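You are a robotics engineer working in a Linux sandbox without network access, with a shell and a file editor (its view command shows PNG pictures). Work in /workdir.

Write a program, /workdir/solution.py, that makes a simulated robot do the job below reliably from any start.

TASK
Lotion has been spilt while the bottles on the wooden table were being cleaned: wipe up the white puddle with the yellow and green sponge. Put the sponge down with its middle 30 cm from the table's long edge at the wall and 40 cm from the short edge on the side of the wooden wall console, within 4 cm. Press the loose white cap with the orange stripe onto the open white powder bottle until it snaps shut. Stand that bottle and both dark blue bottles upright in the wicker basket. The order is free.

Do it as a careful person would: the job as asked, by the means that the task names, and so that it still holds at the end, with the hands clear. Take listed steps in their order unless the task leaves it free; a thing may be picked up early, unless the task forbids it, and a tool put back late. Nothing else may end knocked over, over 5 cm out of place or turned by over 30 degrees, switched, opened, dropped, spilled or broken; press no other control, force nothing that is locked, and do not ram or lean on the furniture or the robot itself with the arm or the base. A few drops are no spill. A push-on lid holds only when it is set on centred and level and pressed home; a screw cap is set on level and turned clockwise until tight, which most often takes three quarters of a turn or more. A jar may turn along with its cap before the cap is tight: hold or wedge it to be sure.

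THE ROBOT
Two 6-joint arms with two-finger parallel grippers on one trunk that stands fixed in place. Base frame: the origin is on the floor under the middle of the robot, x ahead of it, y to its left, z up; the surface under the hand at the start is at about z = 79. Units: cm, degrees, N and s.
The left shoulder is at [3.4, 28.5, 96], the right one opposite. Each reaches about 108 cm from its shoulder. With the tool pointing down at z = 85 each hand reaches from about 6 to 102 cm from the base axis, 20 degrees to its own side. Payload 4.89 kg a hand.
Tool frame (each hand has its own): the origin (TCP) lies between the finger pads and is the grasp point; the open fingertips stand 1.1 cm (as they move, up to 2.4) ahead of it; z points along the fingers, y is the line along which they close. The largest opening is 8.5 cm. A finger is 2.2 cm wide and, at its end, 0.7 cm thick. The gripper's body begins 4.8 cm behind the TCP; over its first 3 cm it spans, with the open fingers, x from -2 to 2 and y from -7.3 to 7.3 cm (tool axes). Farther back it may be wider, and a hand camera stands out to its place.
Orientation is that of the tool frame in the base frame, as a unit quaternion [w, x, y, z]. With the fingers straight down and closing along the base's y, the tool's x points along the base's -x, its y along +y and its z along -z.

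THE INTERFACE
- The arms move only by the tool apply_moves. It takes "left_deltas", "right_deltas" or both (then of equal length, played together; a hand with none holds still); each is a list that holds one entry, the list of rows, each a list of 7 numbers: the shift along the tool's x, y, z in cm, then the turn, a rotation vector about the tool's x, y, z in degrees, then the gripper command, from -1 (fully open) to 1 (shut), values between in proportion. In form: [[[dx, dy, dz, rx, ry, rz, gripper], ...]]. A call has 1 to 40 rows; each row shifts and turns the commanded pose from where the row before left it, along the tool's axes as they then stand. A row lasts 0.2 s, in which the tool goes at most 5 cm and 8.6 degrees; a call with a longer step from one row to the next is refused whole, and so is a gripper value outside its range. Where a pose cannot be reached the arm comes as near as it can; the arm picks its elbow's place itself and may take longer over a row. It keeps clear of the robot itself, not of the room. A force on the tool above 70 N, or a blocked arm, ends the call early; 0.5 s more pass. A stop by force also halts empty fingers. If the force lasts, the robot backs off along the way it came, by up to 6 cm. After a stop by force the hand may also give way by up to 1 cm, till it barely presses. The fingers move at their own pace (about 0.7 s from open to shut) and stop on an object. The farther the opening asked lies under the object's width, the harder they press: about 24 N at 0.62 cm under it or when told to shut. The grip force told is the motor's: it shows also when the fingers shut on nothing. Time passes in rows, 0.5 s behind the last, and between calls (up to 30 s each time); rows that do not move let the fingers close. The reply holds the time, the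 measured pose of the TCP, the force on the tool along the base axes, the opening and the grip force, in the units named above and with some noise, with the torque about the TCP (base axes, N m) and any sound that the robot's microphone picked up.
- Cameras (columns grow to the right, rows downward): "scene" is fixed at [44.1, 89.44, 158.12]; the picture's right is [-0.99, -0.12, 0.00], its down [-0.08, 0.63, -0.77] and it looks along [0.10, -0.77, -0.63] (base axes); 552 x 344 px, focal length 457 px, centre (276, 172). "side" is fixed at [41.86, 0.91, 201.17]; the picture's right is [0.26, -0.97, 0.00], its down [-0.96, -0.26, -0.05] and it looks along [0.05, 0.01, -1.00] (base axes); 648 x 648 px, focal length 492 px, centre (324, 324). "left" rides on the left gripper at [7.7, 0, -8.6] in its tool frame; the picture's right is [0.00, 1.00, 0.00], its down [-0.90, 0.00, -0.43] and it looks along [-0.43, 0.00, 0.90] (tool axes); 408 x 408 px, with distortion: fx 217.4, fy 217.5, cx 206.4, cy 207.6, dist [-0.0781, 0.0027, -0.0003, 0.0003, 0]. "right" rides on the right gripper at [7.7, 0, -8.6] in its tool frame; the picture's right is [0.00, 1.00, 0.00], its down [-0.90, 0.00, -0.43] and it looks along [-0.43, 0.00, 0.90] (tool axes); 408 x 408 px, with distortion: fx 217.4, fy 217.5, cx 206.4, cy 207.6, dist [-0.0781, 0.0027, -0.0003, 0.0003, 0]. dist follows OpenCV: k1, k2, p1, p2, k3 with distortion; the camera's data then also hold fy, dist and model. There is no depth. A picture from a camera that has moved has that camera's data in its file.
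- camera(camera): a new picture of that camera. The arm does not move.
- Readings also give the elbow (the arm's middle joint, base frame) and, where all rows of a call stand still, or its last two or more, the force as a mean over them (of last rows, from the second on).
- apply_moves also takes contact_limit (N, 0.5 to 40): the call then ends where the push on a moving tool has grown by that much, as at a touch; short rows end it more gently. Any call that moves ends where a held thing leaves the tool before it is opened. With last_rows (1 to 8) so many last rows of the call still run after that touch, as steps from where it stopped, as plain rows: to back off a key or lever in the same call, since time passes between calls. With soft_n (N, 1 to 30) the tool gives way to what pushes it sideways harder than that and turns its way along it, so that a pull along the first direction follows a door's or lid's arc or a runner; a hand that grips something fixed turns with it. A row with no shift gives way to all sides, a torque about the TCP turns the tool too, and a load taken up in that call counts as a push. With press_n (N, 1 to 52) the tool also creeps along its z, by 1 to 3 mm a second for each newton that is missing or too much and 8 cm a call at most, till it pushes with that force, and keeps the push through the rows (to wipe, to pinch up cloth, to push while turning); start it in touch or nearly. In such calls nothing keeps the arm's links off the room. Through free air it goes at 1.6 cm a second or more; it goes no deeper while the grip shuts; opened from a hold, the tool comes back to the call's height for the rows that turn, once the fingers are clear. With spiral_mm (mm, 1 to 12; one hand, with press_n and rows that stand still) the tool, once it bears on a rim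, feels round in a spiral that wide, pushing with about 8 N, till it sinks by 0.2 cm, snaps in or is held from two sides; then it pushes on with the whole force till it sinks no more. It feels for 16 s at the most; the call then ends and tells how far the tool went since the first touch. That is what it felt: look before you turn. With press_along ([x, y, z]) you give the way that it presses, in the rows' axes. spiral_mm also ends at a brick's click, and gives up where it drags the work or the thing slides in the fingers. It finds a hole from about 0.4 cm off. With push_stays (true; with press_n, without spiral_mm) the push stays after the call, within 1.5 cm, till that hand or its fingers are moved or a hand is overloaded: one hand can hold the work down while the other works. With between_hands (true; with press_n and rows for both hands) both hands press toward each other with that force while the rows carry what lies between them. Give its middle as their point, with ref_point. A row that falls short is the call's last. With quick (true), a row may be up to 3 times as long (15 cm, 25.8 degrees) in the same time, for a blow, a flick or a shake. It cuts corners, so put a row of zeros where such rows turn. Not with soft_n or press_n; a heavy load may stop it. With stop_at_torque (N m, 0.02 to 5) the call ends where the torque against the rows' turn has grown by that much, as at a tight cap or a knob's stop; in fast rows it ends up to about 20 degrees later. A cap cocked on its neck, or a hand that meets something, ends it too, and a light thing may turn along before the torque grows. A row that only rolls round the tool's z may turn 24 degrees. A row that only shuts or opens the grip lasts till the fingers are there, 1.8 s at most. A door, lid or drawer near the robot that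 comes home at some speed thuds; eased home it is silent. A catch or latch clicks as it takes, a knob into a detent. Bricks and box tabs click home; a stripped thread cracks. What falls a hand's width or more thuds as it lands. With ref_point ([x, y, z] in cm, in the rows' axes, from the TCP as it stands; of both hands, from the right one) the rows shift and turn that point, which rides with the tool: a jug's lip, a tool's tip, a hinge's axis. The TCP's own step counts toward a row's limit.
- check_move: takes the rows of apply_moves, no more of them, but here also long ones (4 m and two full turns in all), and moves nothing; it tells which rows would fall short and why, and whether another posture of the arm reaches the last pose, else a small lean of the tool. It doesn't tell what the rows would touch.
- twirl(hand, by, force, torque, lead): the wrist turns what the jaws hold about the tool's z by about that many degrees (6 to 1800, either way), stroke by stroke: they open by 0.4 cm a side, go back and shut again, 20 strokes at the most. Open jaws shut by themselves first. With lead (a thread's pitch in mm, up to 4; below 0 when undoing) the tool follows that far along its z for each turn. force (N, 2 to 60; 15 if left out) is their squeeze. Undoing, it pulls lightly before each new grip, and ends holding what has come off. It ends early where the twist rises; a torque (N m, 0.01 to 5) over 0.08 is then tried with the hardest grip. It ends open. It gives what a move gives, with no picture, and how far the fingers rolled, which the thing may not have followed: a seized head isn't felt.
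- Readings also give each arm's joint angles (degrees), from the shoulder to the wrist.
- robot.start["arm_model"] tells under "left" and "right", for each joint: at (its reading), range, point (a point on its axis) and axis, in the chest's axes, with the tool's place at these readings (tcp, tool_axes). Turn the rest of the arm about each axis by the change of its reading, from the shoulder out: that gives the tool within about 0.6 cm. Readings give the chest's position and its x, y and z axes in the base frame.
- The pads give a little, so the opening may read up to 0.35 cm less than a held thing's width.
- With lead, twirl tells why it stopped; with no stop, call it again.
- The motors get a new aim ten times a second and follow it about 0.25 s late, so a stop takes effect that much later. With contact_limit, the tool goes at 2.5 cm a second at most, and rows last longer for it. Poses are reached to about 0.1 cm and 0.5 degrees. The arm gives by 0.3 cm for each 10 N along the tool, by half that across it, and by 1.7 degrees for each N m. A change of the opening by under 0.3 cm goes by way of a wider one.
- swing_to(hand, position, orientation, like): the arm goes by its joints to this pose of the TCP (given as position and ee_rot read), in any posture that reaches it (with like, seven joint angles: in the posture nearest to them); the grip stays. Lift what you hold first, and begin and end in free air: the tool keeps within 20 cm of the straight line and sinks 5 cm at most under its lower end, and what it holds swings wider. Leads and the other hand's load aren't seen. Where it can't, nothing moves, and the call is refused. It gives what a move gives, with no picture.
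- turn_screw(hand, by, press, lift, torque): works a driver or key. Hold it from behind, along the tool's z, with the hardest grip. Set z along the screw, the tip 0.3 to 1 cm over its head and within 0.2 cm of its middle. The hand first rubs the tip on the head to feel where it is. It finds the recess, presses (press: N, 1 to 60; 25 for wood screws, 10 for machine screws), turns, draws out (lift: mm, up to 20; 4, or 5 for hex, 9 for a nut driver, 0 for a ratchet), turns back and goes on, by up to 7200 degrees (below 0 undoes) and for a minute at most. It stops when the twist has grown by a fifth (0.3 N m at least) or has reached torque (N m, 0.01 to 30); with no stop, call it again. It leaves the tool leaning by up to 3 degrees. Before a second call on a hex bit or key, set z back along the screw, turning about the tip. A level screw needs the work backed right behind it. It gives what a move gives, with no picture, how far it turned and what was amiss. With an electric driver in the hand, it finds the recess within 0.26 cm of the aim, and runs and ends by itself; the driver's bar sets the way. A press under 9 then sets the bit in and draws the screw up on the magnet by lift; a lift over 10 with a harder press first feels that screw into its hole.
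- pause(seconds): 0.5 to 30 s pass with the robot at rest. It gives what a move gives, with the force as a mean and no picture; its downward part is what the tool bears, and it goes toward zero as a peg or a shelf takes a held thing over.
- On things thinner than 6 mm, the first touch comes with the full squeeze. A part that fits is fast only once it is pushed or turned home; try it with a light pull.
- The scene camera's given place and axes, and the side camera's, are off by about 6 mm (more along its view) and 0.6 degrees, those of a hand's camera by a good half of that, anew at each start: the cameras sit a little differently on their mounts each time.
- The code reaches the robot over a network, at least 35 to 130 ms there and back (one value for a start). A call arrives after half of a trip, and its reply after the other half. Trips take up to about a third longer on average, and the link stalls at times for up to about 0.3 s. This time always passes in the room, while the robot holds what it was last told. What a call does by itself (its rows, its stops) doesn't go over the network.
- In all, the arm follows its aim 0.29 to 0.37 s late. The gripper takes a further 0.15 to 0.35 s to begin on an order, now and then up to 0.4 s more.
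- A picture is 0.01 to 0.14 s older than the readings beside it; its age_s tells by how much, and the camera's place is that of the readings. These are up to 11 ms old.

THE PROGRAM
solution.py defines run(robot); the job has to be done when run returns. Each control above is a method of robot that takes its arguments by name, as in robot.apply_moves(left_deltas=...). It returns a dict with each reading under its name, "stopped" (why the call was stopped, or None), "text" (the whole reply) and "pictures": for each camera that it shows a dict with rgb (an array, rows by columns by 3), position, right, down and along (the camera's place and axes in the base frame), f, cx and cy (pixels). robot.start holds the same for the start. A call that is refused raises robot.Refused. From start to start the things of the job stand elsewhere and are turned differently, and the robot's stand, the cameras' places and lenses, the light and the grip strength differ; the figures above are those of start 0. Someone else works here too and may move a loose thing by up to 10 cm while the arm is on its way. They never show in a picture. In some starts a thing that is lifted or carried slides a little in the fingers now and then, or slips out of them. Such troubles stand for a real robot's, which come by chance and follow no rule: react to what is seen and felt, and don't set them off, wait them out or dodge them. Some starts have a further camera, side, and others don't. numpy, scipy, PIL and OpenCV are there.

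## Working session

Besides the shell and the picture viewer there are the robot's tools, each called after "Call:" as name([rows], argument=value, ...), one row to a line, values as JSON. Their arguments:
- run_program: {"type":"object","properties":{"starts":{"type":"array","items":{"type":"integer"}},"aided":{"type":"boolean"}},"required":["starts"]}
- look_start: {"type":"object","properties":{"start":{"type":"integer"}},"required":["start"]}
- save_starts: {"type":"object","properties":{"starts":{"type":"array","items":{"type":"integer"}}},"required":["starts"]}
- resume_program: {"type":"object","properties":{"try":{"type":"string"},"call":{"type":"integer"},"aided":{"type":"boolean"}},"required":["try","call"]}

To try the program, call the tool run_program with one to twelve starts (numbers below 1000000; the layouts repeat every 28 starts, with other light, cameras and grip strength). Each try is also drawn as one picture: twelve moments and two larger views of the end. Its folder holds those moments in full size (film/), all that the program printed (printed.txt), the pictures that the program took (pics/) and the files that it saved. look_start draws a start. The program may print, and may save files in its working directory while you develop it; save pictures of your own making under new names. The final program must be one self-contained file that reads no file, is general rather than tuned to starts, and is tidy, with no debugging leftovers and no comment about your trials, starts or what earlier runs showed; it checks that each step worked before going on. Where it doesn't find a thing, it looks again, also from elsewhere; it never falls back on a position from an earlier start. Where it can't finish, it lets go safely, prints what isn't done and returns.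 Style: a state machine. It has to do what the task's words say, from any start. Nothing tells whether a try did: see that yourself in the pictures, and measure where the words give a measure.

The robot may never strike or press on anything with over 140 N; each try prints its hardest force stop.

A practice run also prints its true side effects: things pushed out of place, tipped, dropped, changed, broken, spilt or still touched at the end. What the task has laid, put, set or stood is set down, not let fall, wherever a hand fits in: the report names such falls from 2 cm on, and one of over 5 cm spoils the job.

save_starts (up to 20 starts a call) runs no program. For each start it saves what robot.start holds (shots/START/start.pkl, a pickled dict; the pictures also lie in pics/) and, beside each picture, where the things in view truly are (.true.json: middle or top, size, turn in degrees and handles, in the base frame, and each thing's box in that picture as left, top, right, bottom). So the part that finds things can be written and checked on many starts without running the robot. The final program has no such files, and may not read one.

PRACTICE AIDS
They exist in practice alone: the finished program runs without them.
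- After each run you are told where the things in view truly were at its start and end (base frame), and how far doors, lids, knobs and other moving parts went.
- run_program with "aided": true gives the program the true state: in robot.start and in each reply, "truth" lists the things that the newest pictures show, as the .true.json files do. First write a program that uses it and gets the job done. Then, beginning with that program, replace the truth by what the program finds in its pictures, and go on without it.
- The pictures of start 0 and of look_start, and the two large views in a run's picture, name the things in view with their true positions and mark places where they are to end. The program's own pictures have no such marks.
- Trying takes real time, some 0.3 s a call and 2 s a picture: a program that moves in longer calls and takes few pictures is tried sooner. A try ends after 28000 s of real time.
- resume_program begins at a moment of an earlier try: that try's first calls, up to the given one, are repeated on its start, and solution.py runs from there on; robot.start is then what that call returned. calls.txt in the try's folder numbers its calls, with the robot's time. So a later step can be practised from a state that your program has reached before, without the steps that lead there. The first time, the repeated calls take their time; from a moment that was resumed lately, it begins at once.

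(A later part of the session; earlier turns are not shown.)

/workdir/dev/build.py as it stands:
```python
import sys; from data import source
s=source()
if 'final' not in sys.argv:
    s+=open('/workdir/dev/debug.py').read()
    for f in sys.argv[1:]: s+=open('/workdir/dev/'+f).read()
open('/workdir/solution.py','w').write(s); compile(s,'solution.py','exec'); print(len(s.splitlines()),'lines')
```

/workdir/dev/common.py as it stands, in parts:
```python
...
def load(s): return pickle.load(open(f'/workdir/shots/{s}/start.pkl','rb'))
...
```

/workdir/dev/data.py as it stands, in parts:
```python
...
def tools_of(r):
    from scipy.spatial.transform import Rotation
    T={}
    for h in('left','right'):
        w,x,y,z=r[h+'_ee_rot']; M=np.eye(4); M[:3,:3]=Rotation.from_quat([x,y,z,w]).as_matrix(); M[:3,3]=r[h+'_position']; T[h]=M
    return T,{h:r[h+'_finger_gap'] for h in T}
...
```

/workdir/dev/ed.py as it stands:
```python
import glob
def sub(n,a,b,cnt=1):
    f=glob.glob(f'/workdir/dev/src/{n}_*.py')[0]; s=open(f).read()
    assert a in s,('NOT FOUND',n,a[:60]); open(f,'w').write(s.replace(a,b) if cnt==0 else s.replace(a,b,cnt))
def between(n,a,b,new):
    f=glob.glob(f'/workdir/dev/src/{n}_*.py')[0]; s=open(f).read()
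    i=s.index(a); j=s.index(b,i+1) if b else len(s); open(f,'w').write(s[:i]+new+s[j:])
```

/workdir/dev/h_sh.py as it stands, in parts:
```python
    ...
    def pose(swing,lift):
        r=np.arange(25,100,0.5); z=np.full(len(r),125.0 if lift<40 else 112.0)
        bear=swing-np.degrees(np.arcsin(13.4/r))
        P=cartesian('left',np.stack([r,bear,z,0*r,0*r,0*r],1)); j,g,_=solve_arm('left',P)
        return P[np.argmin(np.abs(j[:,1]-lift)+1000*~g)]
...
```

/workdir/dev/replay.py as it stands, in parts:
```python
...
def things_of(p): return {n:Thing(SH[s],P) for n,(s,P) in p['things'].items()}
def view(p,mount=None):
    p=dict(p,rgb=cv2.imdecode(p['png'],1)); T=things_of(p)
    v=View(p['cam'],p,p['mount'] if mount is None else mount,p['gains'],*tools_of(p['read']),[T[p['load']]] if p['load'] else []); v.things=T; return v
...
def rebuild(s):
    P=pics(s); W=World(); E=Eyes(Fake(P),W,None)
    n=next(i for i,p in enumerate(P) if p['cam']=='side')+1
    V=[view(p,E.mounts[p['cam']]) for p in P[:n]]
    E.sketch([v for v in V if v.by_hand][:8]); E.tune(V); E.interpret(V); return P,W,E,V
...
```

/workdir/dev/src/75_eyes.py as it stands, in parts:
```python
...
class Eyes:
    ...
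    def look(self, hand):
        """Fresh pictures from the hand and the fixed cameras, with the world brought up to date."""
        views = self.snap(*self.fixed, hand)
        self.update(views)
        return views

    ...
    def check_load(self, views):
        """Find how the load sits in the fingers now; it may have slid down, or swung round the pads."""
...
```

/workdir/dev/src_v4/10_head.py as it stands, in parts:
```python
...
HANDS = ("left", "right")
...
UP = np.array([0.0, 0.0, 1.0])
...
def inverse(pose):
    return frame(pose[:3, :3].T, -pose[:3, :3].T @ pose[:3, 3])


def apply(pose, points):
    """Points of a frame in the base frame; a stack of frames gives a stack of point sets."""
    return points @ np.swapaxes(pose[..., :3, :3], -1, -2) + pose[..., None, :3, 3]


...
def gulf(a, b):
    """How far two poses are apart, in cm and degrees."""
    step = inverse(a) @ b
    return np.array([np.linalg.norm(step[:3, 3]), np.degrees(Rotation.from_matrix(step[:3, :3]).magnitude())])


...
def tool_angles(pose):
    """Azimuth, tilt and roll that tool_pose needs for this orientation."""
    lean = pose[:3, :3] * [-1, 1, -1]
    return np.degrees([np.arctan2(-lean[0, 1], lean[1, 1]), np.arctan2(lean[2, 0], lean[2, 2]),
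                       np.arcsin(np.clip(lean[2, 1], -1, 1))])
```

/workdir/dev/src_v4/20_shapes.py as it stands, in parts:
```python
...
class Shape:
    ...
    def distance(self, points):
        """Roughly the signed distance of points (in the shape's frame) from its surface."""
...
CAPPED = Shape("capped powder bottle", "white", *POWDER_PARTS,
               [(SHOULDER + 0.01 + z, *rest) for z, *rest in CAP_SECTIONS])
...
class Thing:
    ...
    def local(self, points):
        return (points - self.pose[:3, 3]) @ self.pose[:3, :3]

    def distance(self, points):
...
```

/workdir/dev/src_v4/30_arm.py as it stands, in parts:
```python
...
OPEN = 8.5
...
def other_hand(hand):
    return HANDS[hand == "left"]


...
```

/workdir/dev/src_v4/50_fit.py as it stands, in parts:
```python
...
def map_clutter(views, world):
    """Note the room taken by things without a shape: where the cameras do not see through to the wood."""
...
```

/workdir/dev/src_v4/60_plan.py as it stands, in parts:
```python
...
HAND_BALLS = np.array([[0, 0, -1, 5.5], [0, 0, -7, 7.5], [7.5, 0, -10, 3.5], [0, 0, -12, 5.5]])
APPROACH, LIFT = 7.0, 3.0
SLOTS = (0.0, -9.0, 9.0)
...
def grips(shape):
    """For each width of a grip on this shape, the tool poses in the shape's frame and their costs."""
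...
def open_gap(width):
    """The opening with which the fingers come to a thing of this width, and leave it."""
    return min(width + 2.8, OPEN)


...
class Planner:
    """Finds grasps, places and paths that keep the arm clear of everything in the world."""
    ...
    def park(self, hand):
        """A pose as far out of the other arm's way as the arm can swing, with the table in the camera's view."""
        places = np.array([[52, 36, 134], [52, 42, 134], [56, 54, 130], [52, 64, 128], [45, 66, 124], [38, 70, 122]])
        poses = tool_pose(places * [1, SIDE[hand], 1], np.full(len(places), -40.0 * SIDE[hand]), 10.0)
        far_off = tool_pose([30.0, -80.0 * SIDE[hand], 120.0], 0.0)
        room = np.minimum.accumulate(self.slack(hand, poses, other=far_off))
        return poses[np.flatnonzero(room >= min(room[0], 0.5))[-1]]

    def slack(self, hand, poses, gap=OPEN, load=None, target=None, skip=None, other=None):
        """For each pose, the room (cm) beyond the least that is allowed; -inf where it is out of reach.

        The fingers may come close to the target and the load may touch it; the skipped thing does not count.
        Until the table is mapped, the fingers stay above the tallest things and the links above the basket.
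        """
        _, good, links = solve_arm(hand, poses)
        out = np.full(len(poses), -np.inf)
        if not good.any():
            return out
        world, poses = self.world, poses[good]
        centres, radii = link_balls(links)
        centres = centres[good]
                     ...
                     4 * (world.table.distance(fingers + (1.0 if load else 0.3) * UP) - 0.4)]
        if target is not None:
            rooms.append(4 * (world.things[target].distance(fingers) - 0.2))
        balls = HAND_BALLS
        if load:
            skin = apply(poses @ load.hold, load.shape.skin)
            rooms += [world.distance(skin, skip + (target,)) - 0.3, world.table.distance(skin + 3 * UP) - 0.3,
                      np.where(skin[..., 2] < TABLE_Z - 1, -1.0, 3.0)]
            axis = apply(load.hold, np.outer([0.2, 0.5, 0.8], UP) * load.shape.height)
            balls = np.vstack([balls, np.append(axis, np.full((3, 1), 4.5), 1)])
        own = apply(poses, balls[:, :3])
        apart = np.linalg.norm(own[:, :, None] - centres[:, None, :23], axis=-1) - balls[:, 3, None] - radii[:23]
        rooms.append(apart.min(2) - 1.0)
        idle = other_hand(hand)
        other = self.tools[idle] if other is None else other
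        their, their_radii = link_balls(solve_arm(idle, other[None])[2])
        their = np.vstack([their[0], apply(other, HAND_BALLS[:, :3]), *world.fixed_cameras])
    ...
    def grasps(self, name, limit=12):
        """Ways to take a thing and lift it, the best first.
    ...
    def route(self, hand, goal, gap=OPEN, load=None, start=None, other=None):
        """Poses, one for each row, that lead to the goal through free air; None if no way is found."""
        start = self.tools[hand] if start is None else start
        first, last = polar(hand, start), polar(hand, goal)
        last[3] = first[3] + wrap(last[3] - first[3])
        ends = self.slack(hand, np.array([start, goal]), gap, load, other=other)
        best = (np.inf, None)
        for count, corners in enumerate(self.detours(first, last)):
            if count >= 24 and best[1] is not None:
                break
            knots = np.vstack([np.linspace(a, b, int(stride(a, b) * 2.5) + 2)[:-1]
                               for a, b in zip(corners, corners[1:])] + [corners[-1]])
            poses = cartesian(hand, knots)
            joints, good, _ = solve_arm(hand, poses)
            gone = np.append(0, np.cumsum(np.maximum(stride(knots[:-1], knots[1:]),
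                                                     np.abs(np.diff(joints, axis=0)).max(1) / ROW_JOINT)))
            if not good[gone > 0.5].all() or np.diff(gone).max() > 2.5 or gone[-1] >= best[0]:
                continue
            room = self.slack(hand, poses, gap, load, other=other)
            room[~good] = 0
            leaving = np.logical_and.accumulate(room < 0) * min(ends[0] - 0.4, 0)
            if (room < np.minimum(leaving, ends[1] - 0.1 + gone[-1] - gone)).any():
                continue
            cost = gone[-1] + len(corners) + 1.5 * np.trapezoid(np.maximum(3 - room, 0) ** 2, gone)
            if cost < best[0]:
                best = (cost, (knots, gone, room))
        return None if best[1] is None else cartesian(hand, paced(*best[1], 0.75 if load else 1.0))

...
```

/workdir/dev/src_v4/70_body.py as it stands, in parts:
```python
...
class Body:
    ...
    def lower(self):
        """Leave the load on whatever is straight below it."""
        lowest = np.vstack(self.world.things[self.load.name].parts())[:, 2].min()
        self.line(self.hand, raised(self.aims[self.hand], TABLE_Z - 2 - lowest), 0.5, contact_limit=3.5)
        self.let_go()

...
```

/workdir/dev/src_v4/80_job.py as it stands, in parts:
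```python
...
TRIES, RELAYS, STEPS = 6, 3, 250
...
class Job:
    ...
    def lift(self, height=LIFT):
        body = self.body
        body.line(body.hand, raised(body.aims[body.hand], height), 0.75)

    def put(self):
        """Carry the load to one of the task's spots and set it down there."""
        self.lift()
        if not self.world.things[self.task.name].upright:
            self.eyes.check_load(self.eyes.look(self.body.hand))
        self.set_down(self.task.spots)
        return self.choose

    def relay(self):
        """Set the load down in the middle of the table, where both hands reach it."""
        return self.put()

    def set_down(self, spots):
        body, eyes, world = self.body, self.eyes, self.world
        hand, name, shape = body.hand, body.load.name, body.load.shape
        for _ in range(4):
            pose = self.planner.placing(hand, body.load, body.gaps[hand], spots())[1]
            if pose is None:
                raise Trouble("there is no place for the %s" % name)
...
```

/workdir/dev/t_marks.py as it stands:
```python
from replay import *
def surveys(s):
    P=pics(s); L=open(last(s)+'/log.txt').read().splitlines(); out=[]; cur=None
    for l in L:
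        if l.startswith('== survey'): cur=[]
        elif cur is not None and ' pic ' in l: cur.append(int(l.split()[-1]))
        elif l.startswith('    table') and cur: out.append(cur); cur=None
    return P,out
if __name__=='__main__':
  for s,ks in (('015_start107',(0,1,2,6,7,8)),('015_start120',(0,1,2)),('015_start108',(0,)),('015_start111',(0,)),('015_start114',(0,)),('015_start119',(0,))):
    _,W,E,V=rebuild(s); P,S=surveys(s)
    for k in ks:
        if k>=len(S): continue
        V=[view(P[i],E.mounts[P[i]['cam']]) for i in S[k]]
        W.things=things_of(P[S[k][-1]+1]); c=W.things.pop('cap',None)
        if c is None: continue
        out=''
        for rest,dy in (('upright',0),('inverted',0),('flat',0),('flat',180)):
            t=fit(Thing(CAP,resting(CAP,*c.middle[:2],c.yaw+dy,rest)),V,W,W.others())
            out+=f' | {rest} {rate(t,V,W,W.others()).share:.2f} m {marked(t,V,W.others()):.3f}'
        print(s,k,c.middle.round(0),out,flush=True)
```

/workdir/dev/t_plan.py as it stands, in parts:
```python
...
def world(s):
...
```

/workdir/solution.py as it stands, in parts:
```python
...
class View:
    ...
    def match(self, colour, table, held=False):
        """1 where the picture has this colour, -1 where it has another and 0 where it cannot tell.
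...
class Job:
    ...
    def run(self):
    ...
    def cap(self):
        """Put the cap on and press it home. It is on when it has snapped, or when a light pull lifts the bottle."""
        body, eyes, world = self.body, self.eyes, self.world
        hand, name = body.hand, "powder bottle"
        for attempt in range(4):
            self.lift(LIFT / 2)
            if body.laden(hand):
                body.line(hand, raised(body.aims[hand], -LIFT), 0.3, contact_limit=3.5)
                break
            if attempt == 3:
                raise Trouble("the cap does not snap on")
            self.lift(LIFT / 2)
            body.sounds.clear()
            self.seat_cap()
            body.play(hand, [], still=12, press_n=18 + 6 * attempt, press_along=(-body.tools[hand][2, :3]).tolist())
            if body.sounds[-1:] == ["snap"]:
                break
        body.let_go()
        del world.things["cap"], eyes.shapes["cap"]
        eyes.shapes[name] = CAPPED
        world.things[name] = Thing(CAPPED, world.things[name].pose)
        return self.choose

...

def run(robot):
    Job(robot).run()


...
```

View /workdir/dev/m1.png

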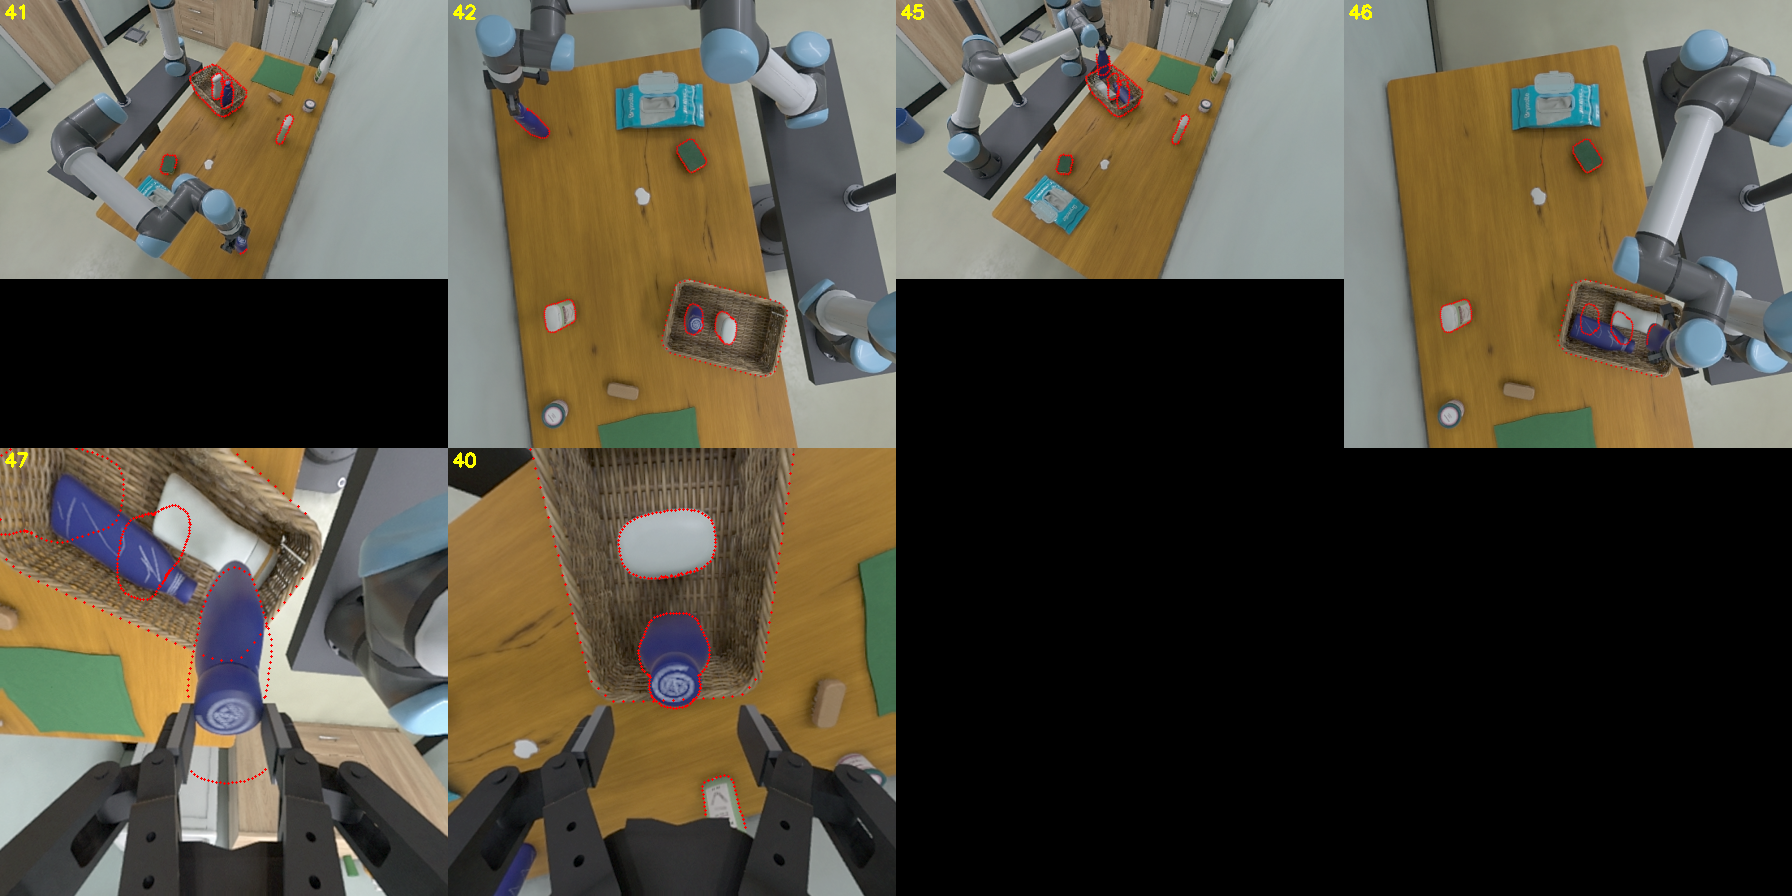

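```bash
cd /workdir/dev; cat > t_slide.py <<'E'
import glob,re,numpy as np
n=0; runs=0
for f in sorted(glob.glob('/workdir/runs/*/log.txt')):
    if 'HOOK' in open(f.replace('log.txt','solution.py')).read().split('def run(robot):')[-1].split('finally')[-1]: continue
    L=open(f).read().splitlines(); runs+=1
    for i,l in enumerate(L):
        m=re.match(r'== (put|cap|wipe) (.*)',l)
        if not m: continue
        mv=lambda s:re.match(r'\d+ [\d.]+ [lr] \d+ \[(.*?)\] F \[(.*?)\] gap ([\d.]+) ([-\d.]+)',s)
        g=mv(L[i-1])
        if not g: continue
        z0=float(g[1].split(',')[2]); gap0=float(g[3]); n+=1
        seq=[]
        for s in L[i+1:]:
            if s.startswith(('==','   plan','!!')) and 'seat_cap' not in s: break
            k=mv(s)
            if k and float(k[4])>1.5: seq.append((float(k[1].split(',')[2]),float(k[2].split(',')[2]),float(k[3]),'stopped' in s))
        if not seq: print(f[14:27],l,'lost at once'); continue
        dg=max(abs(s[2]-gap0) for s in seq)
        end=[s for s in seq if s[3]]
        dz=end[-1][0]-z0-0.8 if end and m[1]=='put' else 0
        if m[1]!='wipe' and (dg>0.12 or abs(dz)>0.45): print(f[14:27],l,'gap0',gap0,'dz %.2f'%dz,[(s[1],s[2]) for s in seq][:6])
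print(n,'carries in',runs,'runs')
E
python t_slide.py | cut -c1-200
```

```text
011_start105/ == put other blue bottle gap0 4.21 dz 0.14 [(-3.5, 4.21), (-4.0, 4.04), (-2.6, 4.04), (-2.5, 4.04), (-2.1, 4.04)]
011_start106/ == put other blue bottle gap0 4.35 dz 0.18 [(-2.5, 4.35), (-3.6, 4.22), (-4.3, 4.22), (-2.5, 4.22)]
012_start107/ == cap cap gap0 4.09 dz 0.00 [(0.2, 4.09), (0.5, 0.0)]
012_start107/ == put other blue bottle gap0 4.18 dz 0.14 [(-3.3, 4.18), (-3.4, 4.0), (-2.7, 4.0), (-2.6, 4.0)]
012_start114/ == put blue bottle gap0 4.19 dz 0.14 [(-2.7, 4.19), (-2.2, 4.07), (-2.0, 4.07), (-2.8, 4.07), (-2.6, 4.07)]
012_start114/ == put other blue bottle gap0 4.2 dz 0.14 [(-3.1, 4.2), (-3.0, 4.05), (-4.2, 4.05), (-2.6, 4.05)]
012_start116/ == put other blue bottle gap0 4.27 dz 0.37 [(-4.1, 4.05), (-3.6, 4.05), (-3.7, 4.05), (-3.0, 4.05)]
012_start118/ == put other blue bottle gap0 4.14 dz 0.32 [(-3.0, 4.04), (-4.9, 4.01), (-3.0, 4.01), (-3.1, 4.01)]
015_start107/ == put powder bottle gap0 4.01 dz 0.56 [(-1.3, 4.01), (-2.4, 4.01), (-2.5, 4.01), (1.8, 4.01)]
015_start107/ == put blue bottle gap0 4.13 dz 1.55 [(-2.8, 4.13), (-3.4, 3.92), (-3.6, 3.86), (-2.9, 3.86), (-2.8, 3.86), (-2.3, 3.86)]
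015_start116/ == put other blue bottle gap0 4.23 dz 0.26 [(-3.2, 4.03), (-3.2, 4.03), (-2.8, 4.03), (-3.7, 4.03), (-3.7, 4.03)]
015_start119/ == put other blue bottle gap0 4.12 dz 0.59 [(-2.6, 4.12), (-2.8, 4.05), (-2.7, 4.05), (-2.5, 4.05)]
015_start120/ == put other blue bottle gap0 4.12 dz 3.24 [(0.1, 3.97), (-4.4, 3.97), (-3.0, 3.97), (-2.2, 3.97)]
015_start120/ == put cap gap0 6.65 dz 1.13 [(-1.5, 6.65), (-1.4, 6.65), (-0.9, 6.65), (0.6, 6.65)]
015_start121/ == put other blue bottle gap0 4.09 dz 0.46 [(-4.1, 4.09), (-3.7, 3.98), (-3.0, 3.98), (-2.3, 3.98)]
015_start123/ == put powder bottle gap0 3.95 dz 0.57 [(-1.9, 3.95), (-2.0, 3.95), (-2.2, 3.95), (-0.8, 3.95)]
019_start303/ == put powder bottle gap0 4.04 dz 13.64 [(4.5, 4.0), (-0.4, 0.0)]
019_start303/ == put other blue bottle gap0 4.38 dz 0.74 [(-3.6, 4.38), (-3.8, 4.11), (-3.7, 4.11), (-2.3, 4.11)]
019_start303/ == put powder bottle gap0 3.99 dz -0.78 [(-2.4, 3.99), (-1.7, 3.99), (-1.4, 3.99), (-0.9, 3.99)]
019_start303/ == put powder bottle gap0 4.16 dz -0.77 [(-2.3, 4.16), (-2.1, 4.16), (-2.1, 4.16), (-1.6, 4.16)]
019_start303/ == put powder bottle gap0 4.11 dz -0.79 [(-2.0, 4.11), (-0.6, 4.11), (-2.0, 4.11), (-1.4, 4.11)]
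019_start305/ == put powder bottle gap0 4.96 dz -0.01 [(-2.0, 4.96), (-0.9, 4.96), (-1.4, 4.96), (-1.8, 4.01)]
019_start306/ == put blue bottle gap0 4.24 dz 0.26 [(-3.7, 4.13), (-2.6, 4.06), (-2.7, 4.06), (-3.9, 4.06), (-2.9, 4.06)]
019_start306/ == put other blue bottle gap0 4.16 dz 0.23 [(-2.6, 4.03), (-3.5, 4.03), (-3.3, 4.03), (-3.4, 4.03)]
019_start312/ == put powder bottle gap0 4.03 dz 0.99 [(-1.8, 4.03), (-2.0, 4.03), (-2.4, 4.03), (-1.4, 4.03)]
019_start312/ == put blue bottle gap0 4.28 dz 0.32 [(-3.5, 4.02), (-4.1, 4.02), (-3.6, 4.02), (-4.3, 4.02), (-3.7, 4.02)]
019_start317/ == put blue bottle gap0 4.07 dz 0.62 [(-3.2, 4.07), (-3.4, 3.94), (-4.1, 3.94), (-1.6, 3.94)]
021_start303/ == put other blue bottle gap0 4.32 dz 0.53 [(-2.9, 4.19), (-3.3, 4.19), (-2.9, 4.19), (-3.0, 4.19), (-2.5, 4.19)]
021_start309/ == put other blue bottle gap0 4.31 dz 0.48 [(-3.8, 3.96), (-3.9, 3.96), (-3.1, 3.96), (-1.5, 3.96)]
021_start321/ == put blue bottle gap0 4.47 dz 0.45 [(-3.3, 4.47), (-3.1, 4.24), (-2.6, 4.24), (-3.0, 4.24)]
021_start325/ == put powder bottle gap0 4.01 dz 1.26 [(-2.7, 4.01), (-1.3, 4.04), (-1.5, 4.04), (-1.6, 4.04)]
025_start414/ == put other blue bottle gap0 4.18 dz 0.00 [(0.0, 3.99), (-3.4, 3.99), (-2.8, 3.99)]
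025_start414/ == put other blue bottle gap0 4.07 dz 3.10 [(0.1, 3.96), (-3.6, 3.96), (-2.7, 3.96), (-2.8, 3.96)]
025_start422/ == put other blue bottle gap0 4.06 dz 2.45 [(-3.1, 3.95), (-3.5, 3.95), (-4.0, 3.95), (-4.3, 3.95), (-1.6, 3.95)]
362 carries in 68 runs
```

```bash
cd /workdir/dev; cat > e1.py <<'E'
from ed import *
sub(60,"def slack(self, hand, poses, gap=OPEN, load=None, target=None, skip=None, other=None):","def slack(self, hand, poses, gap=OPEN, load=None, target=None, skip=None, other=None, sag=0.0):")
sub(60,"""        Until the table is mapped,""","""        The load needs room down to sag below it.
        Until the table is mapped,""")
sub(60,"""            axis = apply(load.hold,""","""            if sag:
                rooms.append(world.distance(skin - sag * UP, skip + (target,)) - 0.3)
            axis = apply(load.hold,""")
sub(60,"ends = self.slack(hand, np.array([start, goal]), gap, load, other=other)","ends = self.slack(hand, np.array([start, goal]), gap, load, other=other, sag=HEADROOM)")
sub(60,"room = self.slack(hand, poses, gap, load, other=other)","room = self.slack(hand, poses, gap, load, other=other, sag=HEADROOM)")
sub(60,"APPROACH, LIFT = 7.0, 3.0","APPROACH, LIFT, HEADROOM = 7.0, 3.0, 4.0")
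between(80,"    def put(self):","    def relay(self):",'''    def put(self):
        """Carry the load to one of the task's spots and set it down there.

        One that slides in the fingers as it is lifted is set back and gripped anew.
        """
        body, things, name = self.body, self.world.things, self.task.name
        standing, gripped = things[name], inverse(body.load.hold)
        self.lift()
        self.eyes.check_load(self.eyes.look(body.hand))
        slid = gulf(gripped, inverse(body.load.hold))[0] > 1.2
        if slid and standing.upright and self.tries[name, self.task.state] < TRIES / 2:
            body.lower()
            things[name] = standing
        else:
            self.set_down(self.task.spots)
        return self.choose

''')
E
python e1.py; cat t_23.py | head -30; cat h_drop.py; cat > t_x.py <<'E'
from t_marks import *
P,W,E,V=rebuild(414); P,S=surveys(414)
for k in (1,2):
    V=[view(P[i],E.mounts[P[i]['cam']]) for i in S[k]]; E.shapes['powder bottle']=CAPPED; E.shapes.pop('cap',None); W.things=things_of(P[S[k][-1]+1]); map_clutter(V,W)
    T=tools_of(P[S[k][-1]]['read'])[0]; pl=Planner(W,T)
    pickle.dump((dict((n,(t.shape.name,t.pose)) for n,t in W.things.items()),W.table.pose,W.clutter,W.clutter_origin,T),open(f'w414_{k}.pkl','wb'))
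    b=W.things['basket']
    for n in ('blue bottle','powder bottle'):
        t=W.things[n]; print(n,'local',np.round(b.local(t.middle),1),np.round(b.pose[:3,:3].T@t.pose[:3,2],2),len(pl.grasps(n)))
        for width,(poses,cost) in grips(t.shape).items():
            poses=t.pose@poses
            for h in HANDS:
                for gap in (open_gap(width),width+1.2):
                    if gap>OPEN: continue
                    r=pl.slack(h,poses,gap,target=n,other=pl.park(other_hand(h))); ok=np.isfinite(r)
                    if ok.any():
                        j=np.argmax(r[ok]); print('  ',width,h,round(gap,1),ok.sum(),round(r.max(),2),np.round(tool_angles(poses[ok][j])),np.round(pl.rooms[j],1))
E
python t_x.py
```

```text
from t_plan import *
for k in map(int,sys.argv[1:]):
    rng=np.random.default_rng(k); W=world(23)
    for n,t in W.things.items(): W.things[n]=twisted(t,np.array([*rng.normal(0,0.15,2),0,0,0,rng.normal(0,1 if n=='basket' else 2)]))
    W.things['basket']=twisted(W.things['basket'],np.array([-0.3*(k%2),0,0,0,0,0]))
    J=job(W); t0=time.time(); print(k,J.planner.park('left')[:3,3],simulate(J),round(time.time()-t0),flush=True)

def HOOK(job):
    b = job.body; R = b.robot
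    rng = np.random.default_rng(int(abs(R.start["pictures"]["scene"]["position"][0]) * 1000))
    names = list(rng.choice(["powder bottle", "cap", "blue bottle", "other blue bottle", "sponge"], 2, replace=False, p=[.25, .3, .2, .15, .1]))
    if rng.random() < 0.5:
        job.eyes.fixed.remove("side"); print("no side")
    travel = b.travel
    def dropping(hand, goal, within=0.7):
        if b.load and b.load.name in names:
            names.remove(b.load.name); f = min(rng.uniform(0.15, 1.25), 1)
            poses = b.planner.route(hand, goal, b.gaps[hand], b.load, b.aims[hand]); n = max(int(f * len(poses)), 2)
            b.play(hand, poses[:max(n - 3, 1)]); print("drop", b.load.name, round(f, 2), _r(job.world.things[b.load.name].middle, 0))
            b.openings[hand] = OPEN; b.play(hand, poses[max(n - 3, 1):n + 2], still=2)
        return travel(hand, goal, within)
    b.travel = dropping
    job.run()
blue bottle local [-3.6 -4.6  3. ] [ 0.99 -0.11  0.  ] 0
   4.1 left 6.9 118 -1.13 [151. -25.  15.] [-1.1 -0.6  2.7  4.6  9.4 39.4]
   4.1 left 5.3 118 -1.13 [151. -25.  15.] [-1.1 -0.6  2.4  1.4  9.4 39.4]
   4.1 right 6.9 84 -2.84 [151. -25.  -0.] [-0.1 -0.6  4.1  4.9 15.3 -2.8]
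   4.1 right 5.3 84 -2.84 [151. -25.  -0.] [-0.1 -0.6  2.8  1.7 15.3 -2.8]
   7.7 left 8.5 2 -1.51 [-29.  25.   0.] [ 0.7 -1.5  7.2  0.8 17.2 42.5]
   7.7 right 8.5 4 -1.51 [-29.  25.   0.] [ 0.7 -1.5  7.2  0.8 16.1  2.7]
   4.4 left 7.2 4 -16.61 [ -3.   8. -90.] [ -2.6  -0.6 -16.6   3.   17.4  49.7]
   4.4 left 5.6 4 -15.59 [ -3.   8. -90.] [ -2.6  -0.6 -15.6   1.6  17.4  49.7]
   4.4 right 7.2 4 -16.61 [-119.  -55.   90.] [-13.2  -2.6 -16.6   3.    6.9   2.4]
   4.4 right 5.6 4 -15.59 [-119.  -55.   90.] [-13.2  -2.6 -15.6   1.6   6.9   2.4]
powder bottle local [6.6 2.8 2.9] [ 1.   -0.03  0.  ] 0
   4.1 left 6.9 46 -7.42 [155. -25.  66.] [-5.  -0.6 -7.4  1.8  1.3 53.6]
   4.1 left 5.3 46 -5.02 [155. -25.  66.] [-5.  -0.6 -5.  -1.3  1.3 53.6]
   4.1 right 6.9 66 -6.29 [155. -25. -66.] [-3.1 -0.6 -6.3  1.8  9.3 -4.5]
   4.1 right 5.3 66 -4.55 [155. -25. -66.] [-3.1 -0.6 -3.9 -1.3  9.3 -4.5]
   7.0 right 8.5 24 -6.15 [-25.  25.   0.] [ 0.3 -0.6  6.8  2.3 16.7 -6.1]
   7.0 right 8.2 24 -6.15 [-25.  25.   0.] [ 0.3 -0.6  6.5  1.7 16.7 -6.1]
blue bottle local [-3.6 -4.6  3. ] [ 0.99 -0.11  0.  ] 0
   4.1 left 6.9 118 -1.13 [151. -25.  15.] [-1.1 -0.6  2.7  4.6  9.4 39.4]
   4.1 left 5.3 118 -1.13 [151. -25.  15.] [-1.1 -0.6  2.4  1.4  9.4 39.4]
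   4.1 right 6.9 84 -2.84 [151. -25.  -0.] [-0.1 -0.6  4.1  4.9 15.3 -2.8]
   4.1 right 5.3 84 -2.84 [151. -25.  -0.] [-0.1 -0.6  2.8  1.7 15.3 -2.8]
   7.7 left 8.5 2 -1.51 [-29.  25.   0.] [ 0.7 -1.5  7.2  0.8 17.2 42.5]
   7.7 right 8.5 4 -1.51 [-29.  25.   0.] [-0.5 -1.5  7.2  0.8 16.1  2.7]
   4.4 left 7.2 4 -16.61 [ -3.   8. -90.] [ -2.6  -0.6 -16.6   3.   17.4  49.7]
   4.4 left 5.6 4 -15.59 [ -3.   8. -90.] [ -2.6  -0.6 -15.6   1.6  17.4  49.7]
   4.4 right 7.2 4 -16.61 [-119.  -55.   90.] [-13.2  -2.6 -16.6   3.    6.9   2.4]
   4.4 right 5.6 4 -15.59 [-119.  -55.   90.] [-13.2  -2.6 -15.6   1.6   6.9   2.4]
powder bottle local [6.6 2.8 2.9] [ 1.   -0.03  0.  ] 0
   4.1 left 6.9 46 -7.42 [155. -25.  66.] [-5.  -0.6 -7.4  1.8  1.3 53.6]
   4.1 left 5.3 46 -5.02 [155. -25.  66.] [-5.  -0.6 -5.  -1.3  1.3 53.6]
   4.1 right 6.9 66 -6.29 [155. -25. -66.] [-3.1 -0.6 -6.3  1.8  9.3 -4.5]
   4.1 right 5.3 66 -4.55 [155. -25. -66.] [-3.1 -0.6 -3.9 -1.3  9.3 -4.5]
   7.0 right 8.5 24 -6.15 [-25.  25.   0.] [ 0.3 -0.6  6.8  2.3 16.7 -6.1]
   7.0 right 8.2 24 -6.15 [-25.  25.   0.] [ 0.3 -0.6  6.5  1.7 16.7 -6.1]
```

```bash
cd /workdir/dev; python build.py; timeout 560 python t_plan.py 0 5 11 22 26 2>&1 | cut -c1-220 | tail
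```

```text
1981 lines
0  po l c0.3+0.1 t15 w4 @0; ca l c0.1+0.0 t-0 w4; bl l c0.9+0.3 t30 w4 @-9; ot l c1.0+0.4 t30 w4 @9; sp r c0.9+0.0 t-0 w6;  12
5  po l c3.0+0.2 t30 w7 @0; ca l c0.1+0.0 t-0 w4; ot r c0.1+0.7 t15 w4 @10; bl l c0.0+0.3 t-0 w4 @-10; sp r c0.0+0.0 t-0 w6;  8
11  po l c0.2+0.0 t15 w4 @0; ca l c0.1+0.0 t-0 w4; ot r c0.1+0.5 t15 w4 @-10; bl l c0.0+0.3 t-0 w4 @10; sp r c0.8+0.0 t-0 w6;  7
22  po l c0.0+0.1 t-0 w4 @0; ca l c2.5+0.1 t-0 w4; bl l c0.1+0.4 t-0 w4 @-9; ot r c0.6+2.4 t15 w4 @8; sp r c0.2+0.0 t-0 w6;  15
26  ca l c2.5+0.2 t15 w4; po l c3.7+0.1 t15 w4 @0; ot l c1.2+0.4 t45 w4 @10; bl l c0.0+0.4 t-0 w4 @-10; sp r c0.1+0.0 t-0 w6;  6
```

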